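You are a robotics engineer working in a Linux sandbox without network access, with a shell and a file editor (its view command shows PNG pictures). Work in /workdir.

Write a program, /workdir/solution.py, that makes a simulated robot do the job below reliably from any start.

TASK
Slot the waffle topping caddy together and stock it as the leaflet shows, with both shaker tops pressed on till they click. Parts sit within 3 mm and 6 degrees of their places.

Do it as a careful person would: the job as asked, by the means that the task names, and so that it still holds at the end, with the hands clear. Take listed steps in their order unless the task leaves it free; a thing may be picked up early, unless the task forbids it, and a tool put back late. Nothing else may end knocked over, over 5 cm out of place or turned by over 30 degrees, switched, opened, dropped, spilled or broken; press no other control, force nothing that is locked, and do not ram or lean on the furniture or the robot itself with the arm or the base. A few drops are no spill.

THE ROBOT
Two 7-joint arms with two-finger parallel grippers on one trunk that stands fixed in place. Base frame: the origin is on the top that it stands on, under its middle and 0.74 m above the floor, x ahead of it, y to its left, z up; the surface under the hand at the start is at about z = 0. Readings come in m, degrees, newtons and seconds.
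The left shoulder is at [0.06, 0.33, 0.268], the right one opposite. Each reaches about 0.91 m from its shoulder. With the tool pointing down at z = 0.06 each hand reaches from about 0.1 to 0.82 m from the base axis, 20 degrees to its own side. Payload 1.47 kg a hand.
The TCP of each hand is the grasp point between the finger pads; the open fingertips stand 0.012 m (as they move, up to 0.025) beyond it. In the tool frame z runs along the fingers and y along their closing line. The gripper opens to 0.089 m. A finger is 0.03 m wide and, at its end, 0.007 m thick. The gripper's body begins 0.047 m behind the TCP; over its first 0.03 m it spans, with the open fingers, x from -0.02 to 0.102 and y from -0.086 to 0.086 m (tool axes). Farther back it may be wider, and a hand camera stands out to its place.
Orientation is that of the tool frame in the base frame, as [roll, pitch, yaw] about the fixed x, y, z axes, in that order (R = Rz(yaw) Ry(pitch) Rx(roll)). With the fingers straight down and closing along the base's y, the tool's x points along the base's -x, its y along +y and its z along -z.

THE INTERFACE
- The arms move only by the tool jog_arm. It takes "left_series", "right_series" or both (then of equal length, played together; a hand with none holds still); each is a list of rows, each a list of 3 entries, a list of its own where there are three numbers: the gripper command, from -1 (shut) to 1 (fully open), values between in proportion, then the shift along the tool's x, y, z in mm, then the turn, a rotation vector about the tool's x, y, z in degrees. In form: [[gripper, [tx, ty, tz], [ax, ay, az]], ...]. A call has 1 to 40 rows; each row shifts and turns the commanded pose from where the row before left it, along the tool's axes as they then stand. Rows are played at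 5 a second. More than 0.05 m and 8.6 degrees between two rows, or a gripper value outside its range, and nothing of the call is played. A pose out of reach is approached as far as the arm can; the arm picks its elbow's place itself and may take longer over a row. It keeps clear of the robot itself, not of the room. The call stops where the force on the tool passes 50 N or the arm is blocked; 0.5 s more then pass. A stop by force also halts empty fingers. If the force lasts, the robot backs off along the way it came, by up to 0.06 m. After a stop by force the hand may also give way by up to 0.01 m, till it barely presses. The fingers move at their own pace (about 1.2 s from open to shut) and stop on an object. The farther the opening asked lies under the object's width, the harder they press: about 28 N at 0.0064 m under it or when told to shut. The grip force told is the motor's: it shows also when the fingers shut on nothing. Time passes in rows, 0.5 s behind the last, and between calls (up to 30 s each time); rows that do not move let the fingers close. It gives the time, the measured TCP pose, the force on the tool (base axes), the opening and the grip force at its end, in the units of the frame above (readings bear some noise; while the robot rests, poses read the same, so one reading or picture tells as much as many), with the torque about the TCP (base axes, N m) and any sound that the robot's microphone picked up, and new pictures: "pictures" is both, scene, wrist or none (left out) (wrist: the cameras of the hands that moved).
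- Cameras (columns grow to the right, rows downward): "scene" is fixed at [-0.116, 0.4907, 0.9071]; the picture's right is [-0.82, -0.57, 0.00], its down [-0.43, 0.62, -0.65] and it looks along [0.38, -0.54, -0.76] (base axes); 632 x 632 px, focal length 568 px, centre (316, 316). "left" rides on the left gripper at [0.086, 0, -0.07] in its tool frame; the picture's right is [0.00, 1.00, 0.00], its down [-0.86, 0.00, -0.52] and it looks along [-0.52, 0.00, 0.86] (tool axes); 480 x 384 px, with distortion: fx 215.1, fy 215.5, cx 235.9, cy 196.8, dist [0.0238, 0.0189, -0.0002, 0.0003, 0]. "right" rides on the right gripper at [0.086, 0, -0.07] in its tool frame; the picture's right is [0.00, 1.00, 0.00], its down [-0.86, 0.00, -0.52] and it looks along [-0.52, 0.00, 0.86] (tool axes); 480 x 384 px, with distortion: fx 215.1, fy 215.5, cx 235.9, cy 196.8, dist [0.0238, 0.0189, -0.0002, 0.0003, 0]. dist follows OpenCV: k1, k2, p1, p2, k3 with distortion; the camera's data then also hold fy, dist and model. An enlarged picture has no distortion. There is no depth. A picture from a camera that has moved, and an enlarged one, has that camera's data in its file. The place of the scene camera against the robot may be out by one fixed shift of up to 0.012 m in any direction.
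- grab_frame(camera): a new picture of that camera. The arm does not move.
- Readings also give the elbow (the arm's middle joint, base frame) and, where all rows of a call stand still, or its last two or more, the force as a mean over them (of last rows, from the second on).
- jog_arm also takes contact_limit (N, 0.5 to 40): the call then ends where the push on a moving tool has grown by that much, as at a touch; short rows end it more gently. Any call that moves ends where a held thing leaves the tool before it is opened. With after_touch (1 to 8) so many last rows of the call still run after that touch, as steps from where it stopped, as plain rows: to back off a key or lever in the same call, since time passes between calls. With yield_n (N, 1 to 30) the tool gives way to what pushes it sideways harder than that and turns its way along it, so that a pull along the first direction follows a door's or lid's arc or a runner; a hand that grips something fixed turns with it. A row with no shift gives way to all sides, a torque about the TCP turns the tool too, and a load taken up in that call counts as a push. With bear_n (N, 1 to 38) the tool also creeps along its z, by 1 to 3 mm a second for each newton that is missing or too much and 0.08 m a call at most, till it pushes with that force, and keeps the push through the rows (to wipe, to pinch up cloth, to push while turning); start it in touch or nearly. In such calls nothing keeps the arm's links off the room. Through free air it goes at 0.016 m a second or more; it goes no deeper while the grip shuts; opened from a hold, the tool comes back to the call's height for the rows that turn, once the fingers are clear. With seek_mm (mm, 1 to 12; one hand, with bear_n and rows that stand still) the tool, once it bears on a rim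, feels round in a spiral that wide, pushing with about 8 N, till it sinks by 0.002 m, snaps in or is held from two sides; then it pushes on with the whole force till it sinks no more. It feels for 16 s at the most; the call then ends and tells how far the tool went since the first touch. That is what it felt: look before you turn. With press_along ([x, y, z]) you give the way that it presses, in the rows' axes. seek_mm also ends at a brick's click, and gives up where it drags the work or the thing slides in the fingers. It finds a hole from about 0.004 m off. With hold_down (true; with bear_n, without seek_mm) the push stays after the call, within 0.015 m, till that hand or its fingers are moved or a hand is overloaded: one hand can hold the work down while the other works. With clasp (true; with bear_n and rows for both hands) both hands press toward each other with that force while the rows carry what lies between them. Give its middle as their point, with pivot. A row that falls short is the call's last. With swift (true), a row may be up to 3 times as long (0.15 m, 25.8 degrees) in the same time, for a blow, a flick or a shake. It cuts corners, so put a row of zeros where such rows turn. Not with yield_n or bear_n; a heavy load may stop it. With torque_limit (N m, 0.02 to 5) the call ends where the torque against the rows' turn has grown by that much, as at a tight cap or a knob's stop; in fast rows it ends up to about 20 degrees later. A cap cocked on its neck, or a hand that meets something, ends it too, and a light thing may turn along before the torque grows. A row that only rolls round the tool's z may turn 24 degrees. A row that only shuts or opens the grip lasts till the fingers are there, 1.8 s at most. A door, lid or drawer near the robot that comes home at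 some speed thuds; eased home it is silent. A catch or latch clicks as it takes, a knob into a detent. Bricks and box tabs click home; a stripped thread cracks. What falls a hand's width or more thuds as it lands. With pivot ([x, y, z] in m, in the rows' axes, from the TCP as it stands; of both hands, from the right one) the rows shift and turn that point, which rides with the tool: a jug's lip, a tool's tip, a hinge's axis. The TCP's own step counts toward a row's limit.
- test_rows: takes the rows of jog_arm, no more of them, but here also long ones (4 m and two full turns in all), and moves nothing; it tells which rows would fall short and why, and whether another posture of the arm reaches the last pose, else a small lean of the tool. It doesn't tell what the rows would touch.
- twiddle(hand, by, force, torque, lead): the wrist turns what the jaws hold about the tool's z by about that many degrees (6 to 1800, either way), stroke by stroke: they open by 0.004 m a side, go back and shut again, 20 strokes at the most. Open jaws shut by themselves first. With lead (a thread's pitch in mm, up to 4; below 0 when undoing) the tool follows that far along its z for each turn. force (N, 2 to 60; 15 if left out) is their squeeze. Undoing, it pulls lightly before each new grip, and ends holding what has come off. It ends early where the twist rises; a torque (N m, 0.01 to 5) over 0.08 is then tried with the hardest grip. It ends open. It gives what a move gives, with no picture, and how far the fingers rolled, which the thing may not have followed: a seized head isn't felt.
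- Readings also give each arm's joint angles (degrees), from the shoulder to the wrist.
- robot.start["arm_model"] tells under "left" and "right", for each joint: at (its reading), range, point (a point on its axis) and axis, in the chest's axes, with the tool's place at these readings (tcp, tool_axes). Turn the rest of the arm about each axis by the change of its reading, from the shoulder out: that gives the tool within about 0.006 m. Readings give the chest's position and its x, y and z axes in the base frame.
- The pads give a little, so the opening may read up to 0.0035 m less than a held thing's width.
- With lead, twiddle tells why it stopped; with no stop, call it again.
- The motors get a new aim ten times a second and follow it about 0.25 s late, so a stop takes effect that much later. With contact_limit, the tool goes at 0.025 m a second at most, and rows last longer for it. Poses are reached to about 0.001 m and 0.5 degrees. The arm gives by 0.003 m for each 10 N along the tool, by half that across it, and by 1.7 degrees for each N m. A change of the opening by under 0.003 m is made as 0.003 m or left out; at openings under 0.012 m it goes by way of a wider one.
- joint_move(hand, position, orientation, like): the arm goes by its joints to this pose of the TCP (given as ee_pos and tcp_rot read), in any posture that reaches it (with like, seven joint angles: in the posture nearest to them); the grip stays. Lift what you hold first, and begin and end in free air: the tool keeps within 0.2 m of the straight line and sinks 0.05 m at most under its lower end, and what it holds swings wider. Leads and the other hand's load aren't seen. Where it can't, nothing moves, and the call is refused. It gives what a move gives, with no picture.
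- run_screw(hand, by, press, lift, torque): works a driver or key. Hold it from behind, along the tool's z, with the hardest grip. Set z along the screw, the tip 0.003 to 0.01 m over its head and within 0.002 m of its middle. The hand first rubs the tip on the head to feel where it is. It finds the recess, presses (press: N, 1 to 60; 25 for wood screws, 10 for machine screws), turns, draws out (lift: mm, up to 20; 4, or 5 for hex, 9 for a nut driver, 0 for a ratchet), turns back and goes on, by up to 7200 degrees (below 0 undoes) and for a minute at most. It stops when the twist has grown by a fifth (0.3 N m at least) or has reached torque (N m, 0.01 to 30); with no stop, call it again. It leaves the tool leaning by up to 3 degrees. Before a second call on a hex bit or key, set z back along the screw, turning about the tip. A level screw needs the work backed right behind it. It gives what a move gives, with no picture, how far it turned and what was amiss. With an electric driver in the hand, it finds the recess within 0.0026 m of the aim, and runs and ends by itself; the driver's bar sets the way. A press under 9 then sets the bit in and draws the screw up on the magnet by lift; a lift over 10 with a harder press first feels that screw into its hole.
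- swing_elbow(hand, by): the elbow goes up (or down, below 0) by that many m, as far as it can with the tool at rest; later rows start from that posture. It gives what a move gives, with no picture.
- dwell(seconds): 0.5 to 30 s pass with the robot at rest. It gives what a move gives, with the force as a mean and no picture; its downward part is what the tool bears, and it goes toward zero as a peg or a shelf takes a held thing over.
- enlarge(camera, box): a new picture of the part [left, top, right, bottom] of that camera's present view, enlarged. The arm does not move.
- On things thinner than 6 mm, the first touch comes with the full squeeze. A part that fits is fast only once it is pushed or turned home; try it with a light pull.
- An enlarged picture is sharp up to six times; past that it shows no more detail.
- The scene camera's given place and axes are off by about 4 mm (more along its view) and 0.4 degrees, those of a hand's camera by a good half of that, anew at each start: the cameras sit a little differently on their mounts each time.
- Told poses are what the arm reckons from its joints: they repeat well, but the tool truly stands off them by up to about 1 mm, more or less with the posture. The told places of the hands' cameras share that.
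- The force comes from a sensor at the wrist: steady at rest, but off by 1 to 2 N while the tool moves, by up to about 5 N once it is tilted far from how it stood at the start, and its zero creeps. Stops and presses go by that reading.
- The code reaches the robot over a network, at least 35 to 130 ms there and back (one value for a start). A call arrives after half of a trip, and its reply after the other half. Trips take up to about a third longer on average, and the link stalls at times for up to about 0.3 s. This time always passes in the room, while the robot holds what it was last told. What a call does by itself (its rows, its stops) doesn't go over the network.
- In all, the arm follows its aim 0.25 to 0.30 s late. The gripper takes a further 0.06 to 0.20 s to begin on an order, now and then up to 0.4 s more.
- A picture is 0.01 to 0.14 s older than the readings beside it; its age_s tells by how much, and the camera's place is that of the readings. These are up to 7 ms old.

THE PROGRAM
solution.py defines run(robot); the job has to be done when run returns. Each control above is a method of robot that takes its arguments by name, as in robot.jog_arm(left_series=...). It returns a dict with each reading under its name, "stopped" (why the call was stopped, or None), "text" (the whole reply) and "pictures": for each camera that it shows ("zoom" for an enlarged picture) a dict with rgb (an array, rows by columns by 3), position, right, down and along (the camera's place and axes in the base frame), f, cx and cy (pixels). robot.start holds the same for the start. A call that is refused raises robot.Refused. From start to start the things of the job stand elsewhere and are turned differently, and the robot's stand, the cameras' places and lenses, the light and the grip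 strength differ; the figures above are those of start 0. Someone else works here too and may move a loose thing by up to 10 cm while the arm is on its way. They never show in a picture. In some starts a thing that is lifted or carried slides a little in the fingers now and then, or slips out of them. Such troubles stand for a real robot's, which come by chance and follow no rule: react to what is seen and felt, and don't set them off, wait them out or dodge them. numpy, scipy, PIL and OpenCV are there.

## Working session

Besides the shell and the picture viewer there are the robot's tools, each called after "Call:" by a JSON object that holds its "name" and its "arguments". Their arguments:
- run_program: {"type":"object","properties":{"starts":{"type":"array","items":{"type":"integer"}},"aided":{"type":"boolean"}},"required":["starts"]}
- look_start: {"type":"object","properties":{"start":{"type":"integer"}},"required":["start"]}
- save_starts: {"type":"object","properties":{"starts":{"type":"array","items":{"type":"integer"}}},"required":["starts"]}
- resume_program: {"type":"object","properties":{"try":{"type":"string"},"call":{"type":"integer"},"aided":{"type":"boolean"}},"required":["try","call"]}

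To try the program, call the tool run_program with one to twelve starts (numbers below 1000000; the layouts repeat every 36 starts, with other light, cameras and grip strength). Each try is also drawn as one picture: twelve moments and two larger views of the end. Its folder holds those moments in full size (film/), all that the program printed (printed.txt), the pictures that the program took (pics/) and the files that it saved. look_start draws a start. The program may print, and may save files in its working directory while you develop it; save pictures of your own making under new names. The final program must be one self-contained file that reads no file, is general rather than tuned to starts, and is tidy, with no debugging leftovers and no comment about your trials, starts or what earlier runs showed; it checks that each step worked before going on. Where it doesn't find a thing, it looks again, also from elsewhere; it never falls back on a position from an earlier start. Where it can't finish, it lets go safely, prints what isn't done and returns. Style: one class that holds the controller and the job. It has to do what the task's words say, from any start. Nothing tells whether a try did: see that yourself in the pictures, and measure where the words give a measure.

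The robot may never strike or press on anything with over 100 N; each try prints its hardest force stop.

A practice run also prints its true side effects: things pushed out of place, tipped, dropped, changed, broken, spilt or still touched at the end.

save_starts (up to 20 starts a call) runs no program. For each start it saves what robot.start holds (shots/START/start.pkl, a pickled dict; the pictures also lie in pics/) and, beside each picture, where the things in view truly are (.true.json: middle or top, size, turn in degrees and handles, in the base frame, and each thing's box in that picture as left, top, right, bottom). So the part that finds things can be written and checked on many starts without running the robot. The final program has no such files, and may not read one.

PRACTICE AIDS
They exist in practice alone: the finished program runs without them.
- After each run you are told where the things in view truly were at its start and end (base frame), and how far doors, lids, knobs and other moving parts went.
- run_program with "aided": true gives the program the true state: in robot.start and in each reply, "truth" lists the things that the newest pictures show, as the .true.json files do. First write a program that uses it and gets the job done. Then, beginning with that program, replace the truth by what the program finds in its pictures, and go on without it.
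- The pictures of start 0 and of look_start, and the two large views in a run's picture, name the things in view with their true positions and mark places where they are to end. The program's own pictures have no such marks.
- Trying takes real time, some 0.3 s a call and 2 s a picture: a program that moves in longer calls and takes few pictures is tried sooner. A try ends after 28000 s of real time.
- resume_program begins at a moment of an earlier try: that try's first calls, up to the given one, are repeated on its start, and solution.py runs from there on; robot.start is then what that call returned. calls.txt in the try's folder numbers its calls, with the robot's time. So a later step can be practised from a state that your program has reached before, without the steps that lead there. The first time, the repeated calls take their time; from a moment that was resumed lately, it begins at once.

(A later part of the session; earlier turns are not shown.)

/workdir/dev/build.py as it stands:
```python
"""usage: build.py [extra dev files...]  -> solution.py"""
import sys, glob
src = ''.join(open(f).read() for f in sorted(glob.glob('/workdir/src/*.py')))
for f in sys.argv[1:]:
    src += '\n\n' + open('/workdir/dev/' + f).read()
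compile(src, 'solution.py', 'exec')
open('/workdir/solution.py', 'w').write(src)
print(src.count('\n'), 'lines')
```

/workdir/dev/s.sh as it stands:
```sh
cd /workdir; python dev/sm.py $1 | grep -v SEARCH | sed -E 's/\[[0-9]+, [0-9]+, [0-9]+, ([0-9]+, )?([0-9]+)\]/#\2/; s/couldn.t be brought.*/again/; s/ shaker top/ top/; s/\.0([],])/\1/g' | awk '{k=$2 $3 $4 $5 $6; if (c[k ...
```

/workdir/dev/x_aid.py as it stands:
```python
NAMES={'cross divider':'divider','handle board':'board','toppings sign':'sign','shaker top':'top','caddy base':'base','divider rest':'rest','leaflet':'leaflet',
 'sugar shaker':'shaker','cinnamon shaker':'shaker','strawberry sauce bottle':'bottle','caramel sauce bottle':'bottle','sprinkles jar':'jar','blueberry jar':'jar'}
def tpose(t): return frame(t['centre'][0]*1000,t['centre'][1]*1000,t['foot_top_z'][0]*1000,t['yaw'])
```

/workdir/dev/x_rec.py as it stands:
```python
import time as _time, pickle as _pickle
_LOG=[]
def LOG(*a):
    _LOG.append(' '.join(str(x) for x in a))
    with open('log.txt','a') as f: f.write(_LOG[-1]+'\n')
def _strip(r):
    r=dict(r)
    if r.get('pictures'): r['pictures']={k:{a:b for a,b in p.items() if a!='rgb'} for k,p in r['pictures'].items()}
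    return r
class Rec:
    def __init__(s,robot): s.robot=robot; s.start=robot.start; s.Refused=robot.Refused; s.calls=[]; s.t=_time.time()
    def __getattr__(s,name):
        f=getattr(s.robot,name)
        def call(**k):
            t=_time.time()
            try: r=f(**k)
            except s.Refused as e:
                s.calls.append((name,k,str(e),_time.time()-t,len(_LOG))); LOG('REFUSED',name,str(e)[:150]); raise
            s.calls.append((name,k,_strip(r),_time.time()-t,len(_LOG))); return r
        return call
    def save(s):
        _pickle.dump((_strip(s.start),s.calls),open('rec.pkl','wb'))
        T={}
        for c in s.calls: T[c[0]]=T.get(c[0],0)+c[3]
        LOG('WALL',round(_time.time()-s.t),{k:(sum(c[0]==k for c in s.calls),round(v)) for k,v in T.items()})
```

```bash
cd /workdir && cat src/40_find.py
```

```text
    # ----------------------------------------------------------------- finding

    def trust(self, view):
        """How much each pixel of a view tells: nothing where the gripper is, and most straight down."""
        rows, columns = np.indices(view.rgb.shape[:2])
        rays = np.dstack([columns - view.centre[0], rows - view.centre[1], 0 * rows + view.f])
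        trust = (np.minimum(rays @ view.told[2, :3] / norm(rays, axis=2), 0) ** 2).astype(np.float32)
        for part in self.gripper_parts(view.gap):
            outline = self.pixels(view, carried(inverse(view.told) @ view.tool, part))
            cv2.fillConvexPoly(trust, cv2.convexHull(outline.astype(np.int32)), 0)
        return cv2.erode(trust, np.ones((9, 9)))

    def homography(self, view, height, area):
        """Maps the cells of a level plane over an area, which is given by its corners, to the pixels of a view."""
        plane = inverse(self.camera(view)) @ frame(*area[0], height)
        lens = np.array([[view.f, 0, view.centre[0]], [0, view.f, view.centre[1]], [0, 0, 1]])
        return lens @ plane[:3, [0, 1, 3]] * (MAP_STEP, MAP_STEP, 1)

    def flatten(self, view, image, height, area):
        """An image of a view as it falls on a level plane."""
        size = [round(side / MAP_STEP) + 1 for side in np.subtract(area[1], area[0])]
        return cv2.warpPerspective(image.astype(np.float32), self.homography(view, height, area), size, flags=cv2.INTER_LINEAR | cv2.WARP_INVERSE_MAP)

    def learn_table_colour(self, hand, views):
        """Takes the commonest colour in front of the robot for that of the table."""
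        samples = []
        for view in views:
            flat = self.flatten(view, np.dstack([np.log(view.rgb + 4), self.trust(view)]), 0, ((60, -420), (440, 420)))
            samples.append(flat[cv2.erode(flat[..., 3], np.ones((3, 3))) > 0.3, :3])
        samples = np.vstack(samples)
        middle = np.median(samples, 0)
        for width in (0.15, 0.08, 0.05):
            off = samples - middle
            middle = np.median(samples[(np.ptp(off, axis=1) < width) & (np.abs(off[:, 1]) < 0.5)], 0)
        self.table_colour[hand] = middle.astype(np.float32)

    def colour_maps(self, views, colour, heights, area):
        """For each height, a map of the share of the views that show a colour there."""
        images = [np.dstack([self.likeness(v.hand, v.rgb, colour), np.ones(v.rgb.shape[:2])]) * self.trust(v)[..., None] for v in views]
        sums = [sum(self.flatten(view, image, height, area) for view, image in zip(views, images)) for height in heights]
        return [total[..., 0] / (total[..., 1] + 0.15) for total in sums]

    def circle_map(self, views, radius, height, area):
        """A map of how clearly the views show a level circle round each point."""
        total = 0
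        for view in views:
            flat = self.flatten(view, np.dstack([np.log(cv2.GaussianBlur(view.rgb, (0, 0), 0.8).mean(2) + 4), self.trust(view)]), height, area)
            dy, dx = np.gradient(flat[..., 0])
            trust = cv2.erode(flat[..., 1], np.ones((3, 3)))
            weight = trust / (dx ** 2 + dy ** 2 + 0.02 ** 2)
            total += np.dstack([(dx ** 2 - dy ** 2) * weight, 2 * dx * dy * weight, trust])
        y, x = np.mgrid[-9:10, -9:10] * MAP_STEP
        ring, angle = ramp(np.abs(np.hypot(x, y) - radius), 6, 2), 2 * np.arctan2(y, x)
        return sum(cv2.filter2D(total[..., i] / (total[..., 2] + 0.15), -1, ring * wave(angle) / ring.sum())
                   for i, wave in enumerate((np.cos, np.sin)))

    def candidates(self, views, thing, area, foot=0.0):
        """The likeliest poses for a standing thing: its layers show its colour, bare table is round it, and nothing else stands there."""
        layers = np.array([(x, y, 1, 0, *rest) for x, y, *rest in PATTERNS[thing.kind]], float)
        heights = layers[:, -1] + foot
        table = self.colour_maps(views, "table", [0], area)[0]
        maps = self.colour_maps(views, thing.colour, heights, area)
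        if thing.kind == "bottle":
            maps[-1:] = self.colour_maps(views, "white", heights[-1:], area)
        extent = int(np.max(np.hypot(layers[:, 4], np.abs(layers[:, 1]) + layers[:, 5]) + layers[:, 6] + 35) / MAP_STEP)
        y, x = np.mgrid[-extent:extent + 1, -extent:extent + 1] * MAP_STEP
        best, best_yaw = np.zeros_like(table), np.zeros_like(table)
        for yaw in [0] if thing.kind in ROUND else range(-120, -59, 3) if thing.kind == "leaflet" else range(-180, 0, 4):
            beside, _ = self.separation(carried(frame(yaw=-yaw), np.c_[x.ravel(), y.ravel(), 0 * x.ravel()]), layers)
            beside = beside.T.reshape(-1, *x.shape)
            around = (beside.min(0) > 8) * (beside.min(0) < 32) * 1.0
            around /= around.sum()
            masks = [mask / mask.sum() - around * (thing.colour != "table") for mask in ramp(beside, 2, -2)]
            score = np.prod([np.maximum(cv2.filter2D(layer, -1, mask), 0.02) for layer, mask in zip(maps, masks)], 0) ** (1 / len(maps))
            if thing.kind == "top":
                score = ramp(score, 0.2, 0.6) * self.circle_map(views, layers[0, -2], heights[0], area)
            score *= ramp(cv2.filter2D(table, -1, around), 0.1, 0.45)
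            best_yaw[score > best] = yaw
            best = np.maximum(best, score)
        places = map_places(best.shape, area)
        likely = best > 0.15
        contents = [part.name for part in self.things.values() if part.placed and thing.kind == "base"]
        room = self.separation(places[likely], self.prisms((thing.name, "rest", *contents)))[0].min(1)
        best[likely] *= room > np.max(layers[:, 5] + layers[:, 6]) + (20 if thing.kind == "divider" else -8)
        found = []
        while best.max() > 0.15 and len(found) < 5:
            row, column = np.unravel_index(best.argmax(), best.shape)
            found.append(frame(*places[row, column, :2], foot, best_yaw[row, column]))
            cv2.circle(best, (int(column), int(row)), extent * 2 // 3, 0, -1)
        return found

    def colour_volume(self, views, thing, colour, area):
        """How far the views speak for (1) or against (-1) a colour at each cell over an area, where no known thing hides it."""
        heights = np.arange(0, 200, MAP_STEP)
        shape = self.flatten(views[0], views[0].rgb, 0, area).shape[:2]
        spots = map_places(shape, area).reshape(-1, 3)
        unlike = [other.name for other in self.things.values() if other.colour != colour]
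        reliefs = np.dstack([self.relief(spots, self.prisms((thing.name, *without)), 4, 3).reshape(shape) for without in ((), unlike)])
        votes = weights = 0
        for view in views:
            ground = np.zeros((*view.rgb.shape[:2], 2))
            for height in heights:
                met = cv2.warpPerspective(reliefs, self.homography(view, height, area), view.rgb.shape[1::-1], flags=cv2.INTER_NEAREST) > height
                ground[met] = height
            vote = 2 * self.likeness(view.hand, view.rgb, colour) - 1
            vote = np.where((ground[..., 1] > 0) & (ground[..., 1] >= ground[..., 0]), np.minimum(vote, 0.3), vote)
            image = np.dstack([vote, self.trust(view), ground[..., 0]])
            vote, trust, hiding = np.moveaxis([self.flatten(view, image, height, area) for height in heights], -1, 0)
            trust = trust * (hiding <= heights[:, None, None])
            votes, weights = votes + vote * trust, weights + trust
        return np.where(self.table_room(spots).reshape(shape) > 0, (votes - 0.1) / (weights + 0.2), -1)

    def probes(self, kind, count):
        """Points in and round a thing, in its own frame, which of them lie inside it, and which of those in a white band."""
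        corners = self.edges(kind)[:, 0]
        points = np.random.default_rng(0).uniform(corners.min(0) - 12, corners.max(0) + 12, (count, 3)) * (1, kind in ROUND, 1)
        inside = self.within(kind, points)
        return points, inside, inside & np.any([(low < points[:, 2]) & (points[:, 2] < high) for low, high in WHITE_BANDS.get(kind, [])], 0)

    def fallen_candidates(self, views, thing, area):
        """The likeliest poses for a thing that may lie any way up: its inside shows its colours and its surroundings don't."""
        chance, middle = np.random.default_rng(0), np.array([0, 0, height_of(thing.kind) / 2])
        points, inside, white = self.probes(thing.kind, 500)
        weight = np.where(inside, 1 / inside.sum(), -0.5 / (~inside).sum())
        volume = np.array([self.colour_volume(views, thing, colour, area).T for colour in (thing.colour, "white")])
        volume = np.pad(volume, [(0, 0)] + [(1, 1)] * 3, constant_values=-1)
        origin = np.r_[area[0], 0] - MAP_STEP

        def rating(places, spins):
            placed = places[:, None] + (points - middle) @ spins.transpose(0, 2, 1)
            cells = np.clip(np.rint((placed - origin) / MAP_STEP).astype(int), (0, 0, 1), np.array(volume.shape[1:]) - 1)
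            sunk = np.maximum(-placed[:, inside, 2].min(1), 0)
            return volume[(white.astype(int), *np.moveaxis(cells, -1, 0))] @ weight - sunk / 40

        odds = np.exp(8 * volume[0].ravel())
        places = origin + MAP_STEP * np.transpose(np.unravel_index(chance.choice(odds.size, 6000, p=odds / odds.sum()), volume[0].shape))
        spins = Rotation.from_quat(chance.normal(size=(len(places), 4))).as_matrix()
        scores = rating(places, spins)
        for size, count in zip(np.geomspace(12, 0.8, 150), np.geomspace(1500, 60, 150).astype(int)):
            places, spins, scores = (array[np.argsort(-scores)[:count]] for array in (places, spins, scores))
            moves = chance.normal(0, size, (2, count, 3)) * chance.random((2, count, 1))
            trial = places + moves[0], spins @ Rotation.from_rotvec(moves[1] / 35).as_matrix()
            rated = rating(*trial)
            better = rated > scores
            places[better], spins[better], scores[better] = trial[0][better], trial[1][better], rated[better]
        found = []
        for index in np.argsort(-scores):
            pose = frame(*places[index]) @ turn(*rotation_vector(spins[index])) @ frame(*-middle)
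            if all(norm(pose[:3, 3] - other[:3, 3]) > 12 for other in found):
                found.append(pose)
        return found[:3]

    def colour_fit(self, views, thing):
        """The share of a thing's skin that shows the colour that it should."""
        points, inside, white = self.probes(thing.kind, 2500)
        agreement = [0]
        for view in views:
            near_side = np.sign(carried(inverse(thing.pose), view.told[:3, 3])[1])
            skin = points[inside] + (0, near_side * (PLATES[thing.kind][0] / 2 if thing.kind in PLATES else 0), 0)
            rgb = self.sample(view.rgb, self.pixels(view, carried(inverse(self.camera(view)) @ thing.pose, skin))[None])[0]
            right = np.abs(self.likeness(view.hand, rgb, thing.colour) - white[inside] * (thing.colour != "white"))
            agreement.extend(right[~self.hidden(view, thing, thing.pose, skin)])
        return np.mean(agreement)

    def upended(self, kind, pose):
        return pose @ frame(z=self.edges(kind)[:, 0, 2].max()) @ turn(0, 180, 0)

    def grounded(self, kind, pose):
        """A thing's pose brought down or up onto the floor under it, if that is near."""
        points = carried(pose, self.edges(kind)[:, 0])
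        lowest = frame(*points[points[:, 2].argmin()])
        in_rest = np.all(np.abs((inverse(self.things["rest"].pose) @ pose)[:2, 3]) < 70) and not fallen(pose)
        drop = lowest[2, 3] - (FLOOR if self.in_caddy(lowest) else REST_FLOOR * in_rest)
        return shifted(pose, z=-drop * (drop < 6))

    def examine(self, views, thing, guesses):
        """The pose of a thing that fits close views best, starting from guesses, after how well it fits."""
        def refit(spread):
            pose, quality = self.refine(views, trial, spread, frame(*middle_of(thing.kind, trial.pose)))
            trial.pose = pose @ frame(yaw=bearing(-pose[2]) * (thing.kind in ROUND))
            lowest = carried(pose, self.edges(thing.kind)[:, 0])[:, 2].min()
            return quality * (1 + pose[2, 2] / 12) * ramp(lowest, -12, -4)

        trial, fits = posed(thing, None), [(0.0, thing.pose)]
        for trial.pose in guesses if len(views) > 1 else []:
            for spread in ((10, 10, 12, 0, 0, 0), (8,) * 6, (8, 8, 8, 0, 0, 0)):
                refit(spread)
            fits.append((refit((8,) * 6) * self.colour_fit(views, trial), trial.pose))
            trial.pose = levelled(thing.kind, trial.pose)
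            fits.append((1.1 * refit((3, 3, 4, 0, 0, 2)) * self.colour_fit(views, trial), trial.pose))
        return max(fits, key=lambda fit: fit[0])

    def overlook(self, hand, pose, twist=0.0):
        """Takes a hand high up to where its camera looks down on a place."""
        azimuth, distance, _ = self.polar(hand, pose)
        radius = np.clip(distance, 260, 480)
        lean = -np.clip((distance - radius) / 8, 0, 25)
        return self.fly(hand, self.around_shoulder(hand, azimuth, radius, 370, twist) @ pointing_down(lean))

    def nearest_hand(self, pose):
        loaded = [hand for hand in HANDS if self.load[hand]]
        return min(loaded or HANDS, key=lambda hand: self.polar(hand, pose)[1] + 200 * (hand != self.hand))

    def find(self, thing, poses, aside=0.0):
        """Looks, from above or from aside, whether a thing is at one of some poses."""
        last_seen = thing.pose
        for pose in poses:
            self.note(thing, pose)
            self.use(self.nearest_hand(pose))
            if self.overlook(self.hand, shifted(pose, y=aside)) and self.locate(self.hand, thing, 14, 5):
                thing.lost = False
                return True
        self.note(thing, last_seen)
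        return False

    def views_round(self, place, reach):
        """Views from all round of what lies within some reach of a place."""
        self.use(self.nearest_hand(frame(*place)))
        over = frame(*place, self.polar(self.hand, frame(*place))[0])
        corners = place + box_points((-reach, reach), (-reach, reach), (0, 0), 999)
        return [self.look(self.hand, corners) for x, y in VIEWPOINTS if self.overlook(self.hand, over @ frame(x, y))]

    def trace(self, thing, guesses):
        """Examines the places of some guesses one after the other, and yields what examine tells of each."""
        while guesses:
            places = np.array([middle_of(thing.kind, pose) for pose in guesses])
            near = norm(places - places[0], axis=1) < 40
            views = self.views_round(places[0], max(height_of(thing.kind) / 2, PRISMS[thing.kind][0][2], 24) + 18)
            yield self.examine(views, thing, list(compress(guesses, near)))
            guesses = list(compress(guesses, ~near))

    def survey(self, swing=0.0):
        """Views of the whole table, from places that are swung round the shoulders by some angle."""
        views = []
        for hand in [hand for hand in HANDS if self.load[hand]] or HANDS:
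            self.use(hand)
            seen = [self.look(hand) for azimuth, radius, lean in SURVEY[hand]
                    if self.fly(hand, self.around_shoulder(hand, azimuth + swing, radius, 420) @ pointing_down(lean))]
            if hand not in self.table_colour:
                self.learn_table_colour(hand, seen)
            views += seen
        return views

    def search(self, thing):
        """Looks for a thing that has moved or fallen, round the place where it was last seen and then over the whole table."""
        x, y = thing.pose[:2, 3]
        anchor, seats = self.seats(thing)
        likely = [thing.pose]
        if thing is not anchor and apart(thing.pose, anchor.pose @ seats[0]) < 60:
            likely.append(anchor.pose @ seats[0])
        fits = [(0.0, thing.pose)]
        for area in (((x - 240, y - 240), (x + 240, y + 240)),) * 2 + (WORK_AREA,):
            self.wait(3)
            views = self.survey() if area is WORK_AREA else self.views_round((x, y, 0), 200)
            guesses = self.candidates(views, thing, area) if views else []
            if thing.kind in ("base", "top"):
                if self.find(thing, guesses + [pose for pose in likely if not fallen(pose)]):
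                    return
                guesses = [self.upended("top", pose) for pose in guesses[:2] if thing.kind == "top"]
            elif views:
                lying = self.fallen_candidates(views, thing, area)
                guesses = lying + [self.upended(thing.kind, pose) for pose in lying] + guesses[:2] + likely
            for fit in self.trace(thing, guesses):
                fits.append(fit)
                if fit[0] > SURE_FIT:
                    break
            if fits[-1][0] > SURE_FIT:
                break
        score, pose = max(fits, key=lambda fit: fit[0])
        if score < FAIR_FIT:
            raise RuntimeError(f"the {thing.name} can't be found")
        thing.pose, thing.lost = self.grounded(thing.kind, pose), False

    def recover(self, thing):
        """Finds a lost thing and the things round it, which it may have pushed; those in the caddy are checked later."""
        last_seen = thing.pose
        self.search(thing)
        for other in self.things.values():
            near = min(apart(other.pose, pose) for pose in (last_seen, thing.pose)) < 90 + sum(PRISMS[t.kind][0][2] for t in (thing, other))
            other.jolted |= near and other.placed
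            if near and other is not thing and other.kind in GOOD_FIT and not other.placed and not self.find(other, [other.pose]):
                with suppress(RuntimeError):
                    self.search(other)

    def take_stock(self):
        """Finds all parts, the leaflet and the bare table, and sets the cameras right."""
        wanted = [("base", "base", "brown", 0), ("board", "board", "wood", REST_FLOOR), *((name, "divider", "wood", REST_FLOOR) for name in DIVIDERS),
                  *((name, kind, colour, 0) for name, (kind, colour, _, _) in STOCK.items() if colour != "white"),
                  ("sign", "sign", "green", 0), ("sugar shaker", "shaker", "white", 0), *((name, "top", "table", 0) for name in TOPS)]
        for name, kind, colour, _ in [("leaflet", "leaflet", "cream", 0), *wanted]:
            self.add(name, kind, frame(), colour).lost = True
        views = []
        for side in (0, 1, -1):
            views += self.survey(11 * side)
            self.find_leaflet(views)
            for name, _, _, foot in wanted:
                if self.things[name].lost:
                    self.find(self.things[name], self.candidates(views, self.things[name], WORK_AREA, foot), 120 * side)
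            missing = [name for name, _, _, _ in wanted if self.things[name].lost]
            if not missing:
                break
        else:
            raise RuntimeError("not found: " + ", ".join(missing))
        first, second, board = (self.things[name] for name in (*DIVIDERS, "board"))
        if apart(first.pose, board.pose) < apart(second.pose, board.pose):
            first.pose, second.pose = second.pose, first.pose
        self.add("rest", "rest", at_height(second.pose, 0))
        self.map_table(views)
        for hand in sorted(HANDS, key=lambda hand: hand != self.hand):
            self.calibrate(hand)
        if not self.calibrated:
            raise RuntimeError("no camera gets a good view of the base")

    def find_leaflet(self, views):
        """Finds the leaflet, which leans back and faces the robot, so that the arms can keep clear of it."""
        leaflet, fits = self.things["leaflet"], []
        for pose in self.candidates(views, leaflet, ((300, -1100), (1000, 500))):
            page = pose @ frame(y=-98) @ turn(-29, 0, 0)
            found, quality = self.refine(views, posed(leaflet, page), (16, 16, 0, 0, 0, 5), pose)
            fits.append((quality, found @ inverse(page) @ pose))
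        if fits:
            leaflet.pose, leaflet.lost = max(fits, key=lambda fit: fit[0])[1], False

    def map_table(self, views):
        """Maps how far each place is from where the table ends or carries something that isn't part of the job."""
        table = self.colour_maps(views, "table", [0], WORK_AREA)[0] > 0.4
        beside, _ = self.separation(map_places(table.shape, WORK_AREA)[~table], self.prisms(("leaflet", "post", "left arm", "right arm")))
        table[~table] = beside.min(1) < 60
        self.bare_table = MAP_STEP * cv2.distanceTransform(table.astype(np.uint8), cv2.DIST_L2, 5)
```

```bash
cd /workdir && cp -r src tmp/src_ctx9a && python dev/build.py x_rec.py x_aid.py x5.py x8.py
```

```text
1944 lines
```

Call:
{"name": "run_program", "arguments": {"starts": [114,116,117,118], "aided": true}}

```text
start 114: the program ran to its end; ended at 1405 s after 948 calls; force stops 0; side effects: none; picture: runs/041_start114/film.png
truly, at the start (base frame, m): cross divider middle [0.167, -0.053, 0.028], turned -98.0 degrees; cross divider middle [0.222, -0.06, 0.028], turned -98.0 degrees; handle board middle [0.276, -0.068, 0.072], turned -98.0 degrees; toppings sign middle [0.576, -0.231, 0.022], turned 96.0 degrees; sugar shaker middle [0.532, -0.738, 0.043], turned -173.0 degrees; cinnamon shaker middle [0.386, -0.506, 0.043], turned 7.0 degrees; strawberry sauce bottle middle [0.464, -0.283, 0.065], turned 64.0 degrees; caramel sauce bottle middle [0.4, -0.711, 0.065], turned -5.0 degrees; sprinkles jar middle [0.485, -0.566, 0.044], turned 161.0 degrees; blueberry jar middle [0.082, -0.512, 0.044], turned 101.0 degrees; shaker top middle [0.145, -0.254, 0.009], turned 33.0 degrees; shaker top middle [0.192, -0.325, 0.009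], turned -2.0 degrees; divider rest middle [0.222, -0.06, 0.011], turned -98.0 degrees; caddy base middle [0.318, -0.342, 0.024], turned -85.0 degrees; leaflet middle [0.675, -0.592, 0.133], turned -85.0 degrees
truly, at the end (base frame, m): cross divider middle [0.321, -0.312, 0.031], turned -172.0 degrees; cross divider middle [0.329, -0.377, 0.031], turned -172.0 degrees; handle board middle [0.325, -0.345, 0.075], turned 98.0 degrees; toppings sign middle [0.325, -0.346, 0.15], turned -82.0 degrees; sugar shaker middle [0.285, -0.284, 0.051], turned 165.0 degrees; cinnamon shaker middle [0.303, -0.413, 0.051], turned 109.0 degrees; strawberry sauce bottle middle [0.348, -0.275, 0.073], turned 72.0 degrees; caramel sauce bottle middle [0.365, -0.405, 0.073], turned 64.0 degrees; sprinkles jar middle [0.294, -0.349, 0.052], turned 177.0 degrees; blueberry jar middle [0.357, -0.34, 0.052], turned -161.0 degrees; shaker top middle [0.285, -0.284, 0.092], turned 39.0 degrees; shaker top middle [0.303, -0.413, 0.092], turned 170.0 degrees

start 116: the program ran to its end; ended at 1226 s after 850 calls; force stops 0; side effects: none; picture: runs/041_start116/film.png
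truly, at the start (base frame, m): cross divider middle [0.226, 0.277, 0.028], turned -95.0 degrees; cross divider middle [0.281, 0.273, 0.028], turned -95.0 degrees; handle board middle [0.336, 0.268, 0.072], turned -95.0 degrees; toppings sign middle [0.606, 0.089, 0.022], turned -123.0 degrees; sugar shaker middle [0.126, -0.135, 0.043], turned 160.0 degrees; cinnamon shaker middle [0.163, -0.005, 0.043], turned 166.0 degrees; strawberry sauce bottle middle [0.361, -0.266, 0.065], turned 98.0 degrees; caramel sauce bottle middle [0.111, -0.217, 0.065], turned -74.0 degrees; sprinkles jar middle [0.485, -0.201, 0.044], turned -109.0 degrees; blueberry jar middle [0.29, -0.198, 0.044], turned -129.0 degrees; shaker top middle [0.431, 0.135, 0.009], turned -80.0 degrees; shaker top middle [0.456, 0.013, 0.009], turned 90.0 degrees; leaflet middle [0.646, -0.212, 0.133], turned -85.0 degrees; caddy base middle [0.305, -0.018, 0.024], turned -84.0 degrees; divider rest middle [0.281, 0.273, 0.011], turned -95.0 degrees
truly, at the end (base frame, m): cross divider middle [0.302, 0.014, 0.031], turned -174.0 degrees; cross divider middle [0.309, -0.051, 0.031], turned -174.0 degrees; handle board middle [0.305, -0.018, 0.075], turned -84.0 degrees; toppings sign middle [0.306, -0.017, 0.15], turned 96.0 degrees; sugar shaker middle [0.268, 0.042, 0.051], turned -103.0 degrees; cinnamon shaker middle [0.281, -0.087, 0.051], turned 22.0 degrees; strawberry sauce bottle middle [0.329, 0.051, 0.073], turned 88.0 degrees; caramel sauce bottle middle [0.345, -0.078, 0.073], turned -51.0 degrees; sprinkles jar middle [0.274, -0.021, 0.052], turned -58.0 degrees; blueberry jar middle [0.337, -0.015, 0.052], turned 106.0 degrees; shaker top middle [0.281, -0.087, 0.092], turned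 167.0 degrees; shaker top middle [0.268, 0.042, 0.092], turned -39.0 degrees

start 117: the program ran to its end; ended at 1240 s after 827 calls; force stops 0; side effects: none; picture: runs/041_start117/film.png
truly, at the start (base frame, m): cross divider middle [0.288, 0.217, 0.028], turned -58.0 degrees; cross divider middle [0.335, 0.246, 0.028], turned -58.0 degrees; handle board middle [0.382, 0.275, 0.072], turned -58.0 degrees; toppings sign middle [0.17, 0.204, 0.022], turned -132.0 degrees; sugar shaker middle [0.353, -0.226, 0.043], turned -26.0 degrees; cinnamon shaker middle [0.369, 0.086, 0.043], turned -175.0 degrees; strawberry sauce bottle middle [0.349, -0.457, 0.065], turned 73.0 degrees; caramel sauce bottle middle [0.444, -0.211, 0.065], turned 39.0 degrees; sprinkles jar middle [0.474, 0.01, 0.044], turned -29.0 degrees; blueberry jar middle [0.26, -0.154, 0.044], turned 106.0 degrees; shaker top middle [0.391, -0.042, 0.009], turned -17.0 degrees; shaker top middle [0.087, -0.213, 0.009], turned 30.0 degrees; leaflet middle [0.61, -0.255, 0.133], turned -85.0 degrees; divider rest middle [0.335, 0.246, 0.011], turned -58.0 degrees; caddy base middle [0.26, 0.015, 0.024], turned -86.0 degrees
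truly, at the end (base frame, m): cross divider middle [0.257, 0.047, 0.031], turned 5.0 degrees; cross divider middle [0.263, -0.018, 0.031], turned 4.0 degrees; handle board middle [0.26, 0.015, 0.075], turned -86.0 degrees; toppings sign middle [0.26, 0.015, 0.15], turned -85.0 degrees; sugar shaker middle [0.224, 0.078, 0.051], turned -146.0 degrees; cinnamon shaker middle [0.234, -0.051, 0.051], turned -5.0 degrees; strawberry sauce bottle middle [0.286, 0.082, 0.073], turned 108.0 degrees; caramel sauce bottle middle [0.296, -0.047, 0.073], turned -16.0 degrees; sprinkles jar middle [0.228, 0.012, 0.052], turned -13.0 degrees; blueberry jar middle [0.292, 0.017, 0.052], turned -160.0 degrees; shaker top middle [0.224, 0.078, 0.092], turned 93.0 degrees; shaker top middle [0.234, -0.051, 0.092], turned -74.0 degrees

start 118: the program ran to its end; ended at 1358 s after 951 calls; force stops 0; side effects: none; picture: runs/041_start118/film.png
truly, at the start (base frame, m): cross divider middle [0.293, 0.21, 0.028], turned -72.0 degrees; cross divider middle [0.345, 0.227, 0.028], turned -72.0 degrees; handle board middle [0.397, 0.244, 0.072], turned -72.0 degrees; toppings sign middle [0.138, 0.002, 0.022], turned -51.0 degrees; sugar shaker middle [0.19, -0.432, 0.043], turned -180.0 degrees; cinnamon shaker middle [0.491, -0.263, 0.043], turned -78.0 degrees; strawberry sauce bottle middle [0.398, -0.295, 0.065], turned -47.0 degrees; caramel sauce bottle middle [0.453, -0.189, 0.065], turned -152.0 degrees; sprinkles jar middle [0.286, -0.245, 0.044], turned 85.0 degrees; blueberry jar middle [0.432, 0.036, 0.044], turned 132.0 degrees; shaker top middle [0.46, -0.093, 0.009], turned 126.0 degrees; shaker top middle [0.206, -0.323, 0.009],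 turned 154.0 degrees; divider rest middle [0.345, 0.227, 0.011], turned -72.0 degrees; leaflet middle [0.64, -0.259, 0.133], turned -84.0 degrees; caddy base middle [0.281, -0.012, 0.024], turned -84.0 degrees
truly, at the end (base frame, m): cross divider middle [0.277, 0.019, 0.031], turned 5.0 degrees; cross divider middle [0.283, -0.045, 0.031], turned 5.0 degrees; handle board middle [0.279, -0.013, 0.075], turned -85.0 degrees; toppings sign middle [0.28, -0.013, 0.15], turned -86.0 degrees; sugar shaker middle [0.243, 0.05, 0.051], turned 56.0 degrees; cinnamon shaker middle [0.255, -0.082, 0.051], turned 58.0 degrees; strawberry sauce bottle middle [0.306, 0.055, 0.073], turned -57.0 degrees; caramel sauce bottle middle [0.317, -0.075, 0.073], turned 61.0 degrees; sprinkles jar middle [0.249, -0.014, 0.052], turned -122.0 degrees; blueberry jar middle [0.312, -0.011, 0.052], turned 137.0 degrees; shaker top middle [0.243, 0.05, 0.092], turned 177.0 degrees; shaker top middle [0.255, -0.082, 0.092], turned -40.0 degrees
```

```bash
cd /workdir && python dev/build.py && bash dev/s.sh 041 | grep -v EXAMINE | head -90; python dev/st.py 041 | tail -20
```

```text
1814 lines
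== 041_start114 done 23 taps 6 1394 s ['2102']
   136 CAL left False [0, 0, 0] [0, 0, 0]
   136 FREE first top
   189 FREE second top
   637 TROUBLE DROPPED sprinkles jar tip=False
   674 FREE sprinkles jar
   746 TROUBLE the sprinkles jar again
   780 FREE sprinkles jar
   833 TROUBLE the sprinkles jar again
   1000 TROUBLE DROPPED cinnamon shaker tip=False
   1250 TROUBLE DROPPED sign tip=False
   1285 FREE sign
   1330 TROUBLE the sign again
   cros 0.3,0.5 z8 | cros 0.7,-0.6 z8 | hand 1,-0.1 z8 | topp 2,-0.3 z128 | suga 0,0.0 z8 | cinn 0.3,-0.1 z8 | stra -0.1,1.1 z8 | cara 1,-0.2 z8 | spri 0.6,-0.1 z8 | blue 0.5,0.9 z8 | shak 0,0.0 z83 | shak 0.3,-0.1 z83
== 041_start116 done 21 taps 0 1216 s ['1738']
   503 TROUBLE DROPPED caramel bottle tip=False
   679 TROUBLE DROPPED sugar shaker tip=False
   716 FREE sugar shaker
   763 TROUBLE the sugar shaker again
   1020 TROUBLE DROPPED sign tip=False
   1048 FREE sign
   1070 FREE-DRAG sign [32, 116]
   1070 TROUBLE the sign again
   1102 FREE sign
   1145 TROUBLE the sign again
   cros 0.4,0.4 z8 | cros 0.7,0.5 z8 | hand 0,0.0 z8 | topp -0.9,1.1 z128 | suga 1.5,0.8 z8 | cinn 1.1,0.2 z8 | stra -1.1,-0.2 z8 | cara -1.1,2.2 z8!! | spri -0.3,0.2 z8 | blue 0.4,0.8 z8 | shak 1.1,0.2 z83 | shak 1.5,0.8 z83
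== 041_start117 done 19 taps 0 1230 s ['1763']
   544 TROUBLE DROPPED sprinkles jar tip=False
   581 FREE sprinkles jar
   642 TROUBLE the sprinkles jar again
   742 TROUBLE DROPPED sugar shaker tip=False
   778 FREE sugar shaker
   842 TROUBLE the sugar shaker again
   974 TROUBLE the first top has moved
   1096 TROUBLE DROPPED second top tip=False
   cros 0.4,-0.8 z8 | cros 0.6,0.7 z8 | hand 0,0.0 z8 | topp 0,0.0 z128 | suga -0.4,-0.2 z8 | cinn -1,0.8 z8 | stra -0,-0.7 z8 | cara -0.6,0.3 z8 | spri 0.8,-0.8 z8 | blue 0.2,0.8 z8 | shak -0.4,-0.2 z83 | shak -1,0.8 z83
== 041_start118 done 15 taps 0 1349 s ['2048']
   464 TROUBLE DROPPED caramel bottle tip=False
   500 FREE caramel bottle
   555 TROUBLE the caramel bottle again
   653 TROUBLE the caramel bottle sits askew in the right hand
   826 TROUBLE the sugar shaker has moved
   946 TROUBLE DROPPED cinnamon shaker tip=False
   987 FREE cinnamon shaker
   1044 TROUBLE the cinnamon shaker again
   1130 TROUBLE DROPPED first top tip=False
   cros 0.4,-0.2 z8 | cros -0.4,0.2 z8 | hand -0.1,-1.0 z8 | topp 0,0.0 z128 | suga -1,-0.1 z8 | cinn 1.6,0.4 z8 | stra -0.5,0.5 z8 | cara -0,0.2 z8 | spri -1.7,0.3 z8 | blue 0.8,0.8 z8 | shak -1,-0.1 z83 | shak 1.6,0.4 z83
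toppings [0.02 0.23] [0.95 0.4 ] [0.2 0.3 1.5 1.5]
sugar [-0.25  0.23] [0.85 0.19] [0.5 0.7 1.  1.3]
cinnamon [0.21 0.28] [1.11 0.29] [0.2 0.8 1.4 1.7]
strawberry [-0.65  0.27] [0.46 0.7 ] [0.4 0.9 1.3 1.5]
caramel [-0.42  0.58] [0.73 0.84] [0.4 0.5 0.8 2.4]
sprinkles [-0.43 -0.08] [0.8  0.49] [0.1 0.5 0.9 1.8]
blueberry [0.26 0.85] [0.33 0.17] [0.6 0.8 1.  1.3]
seen vs end rms 1.4017790108888368
3.2 118 cinnamon [1.6 0.6] [-1.2 -0.9]
3.0 118 sprinkles [-1.7  0.6] [ 1.2 -0.2]
2.5 117 cinnamon [-1.4  0.5] [1.1 0.1]
2.4 116 sugar [1.2 0.6] [-1.  -0.3]
2.1 116 toppings [-1.2  0.9] [0.9 1.4]
2.0 114 toppings [ 1.5 -0.2] [0.1 1.2]
1.8 117 sprinkles [ 0.4 -0.8] [-0.7  0.7]
1.4 117 sugar [-0.7  0.1] [ 0.4 -0.7]
```

```bash
cd /workdir
sed -i 's/^SEED=3; TIP=0.0; GROUPS=.*/SEED=4; TIP=0.25; GROUPS=[[0,1,2,3,4],[5,6,7,8],[9,10,11]]/' dev/x8.py && tail -3 dev/x8.py && python dev/build.py x_rec.py x_aid.py x5.py x8.py
```

```text
        self.todo=[STEPS[self.rng.choice(g)] for g in GROUPS]
SEED=4; TIP=0.25; GROUPS=[[0,1,2,3,4],[5,6,7,8],[9,10,11]]
Dev=Drop
1944 lines
```

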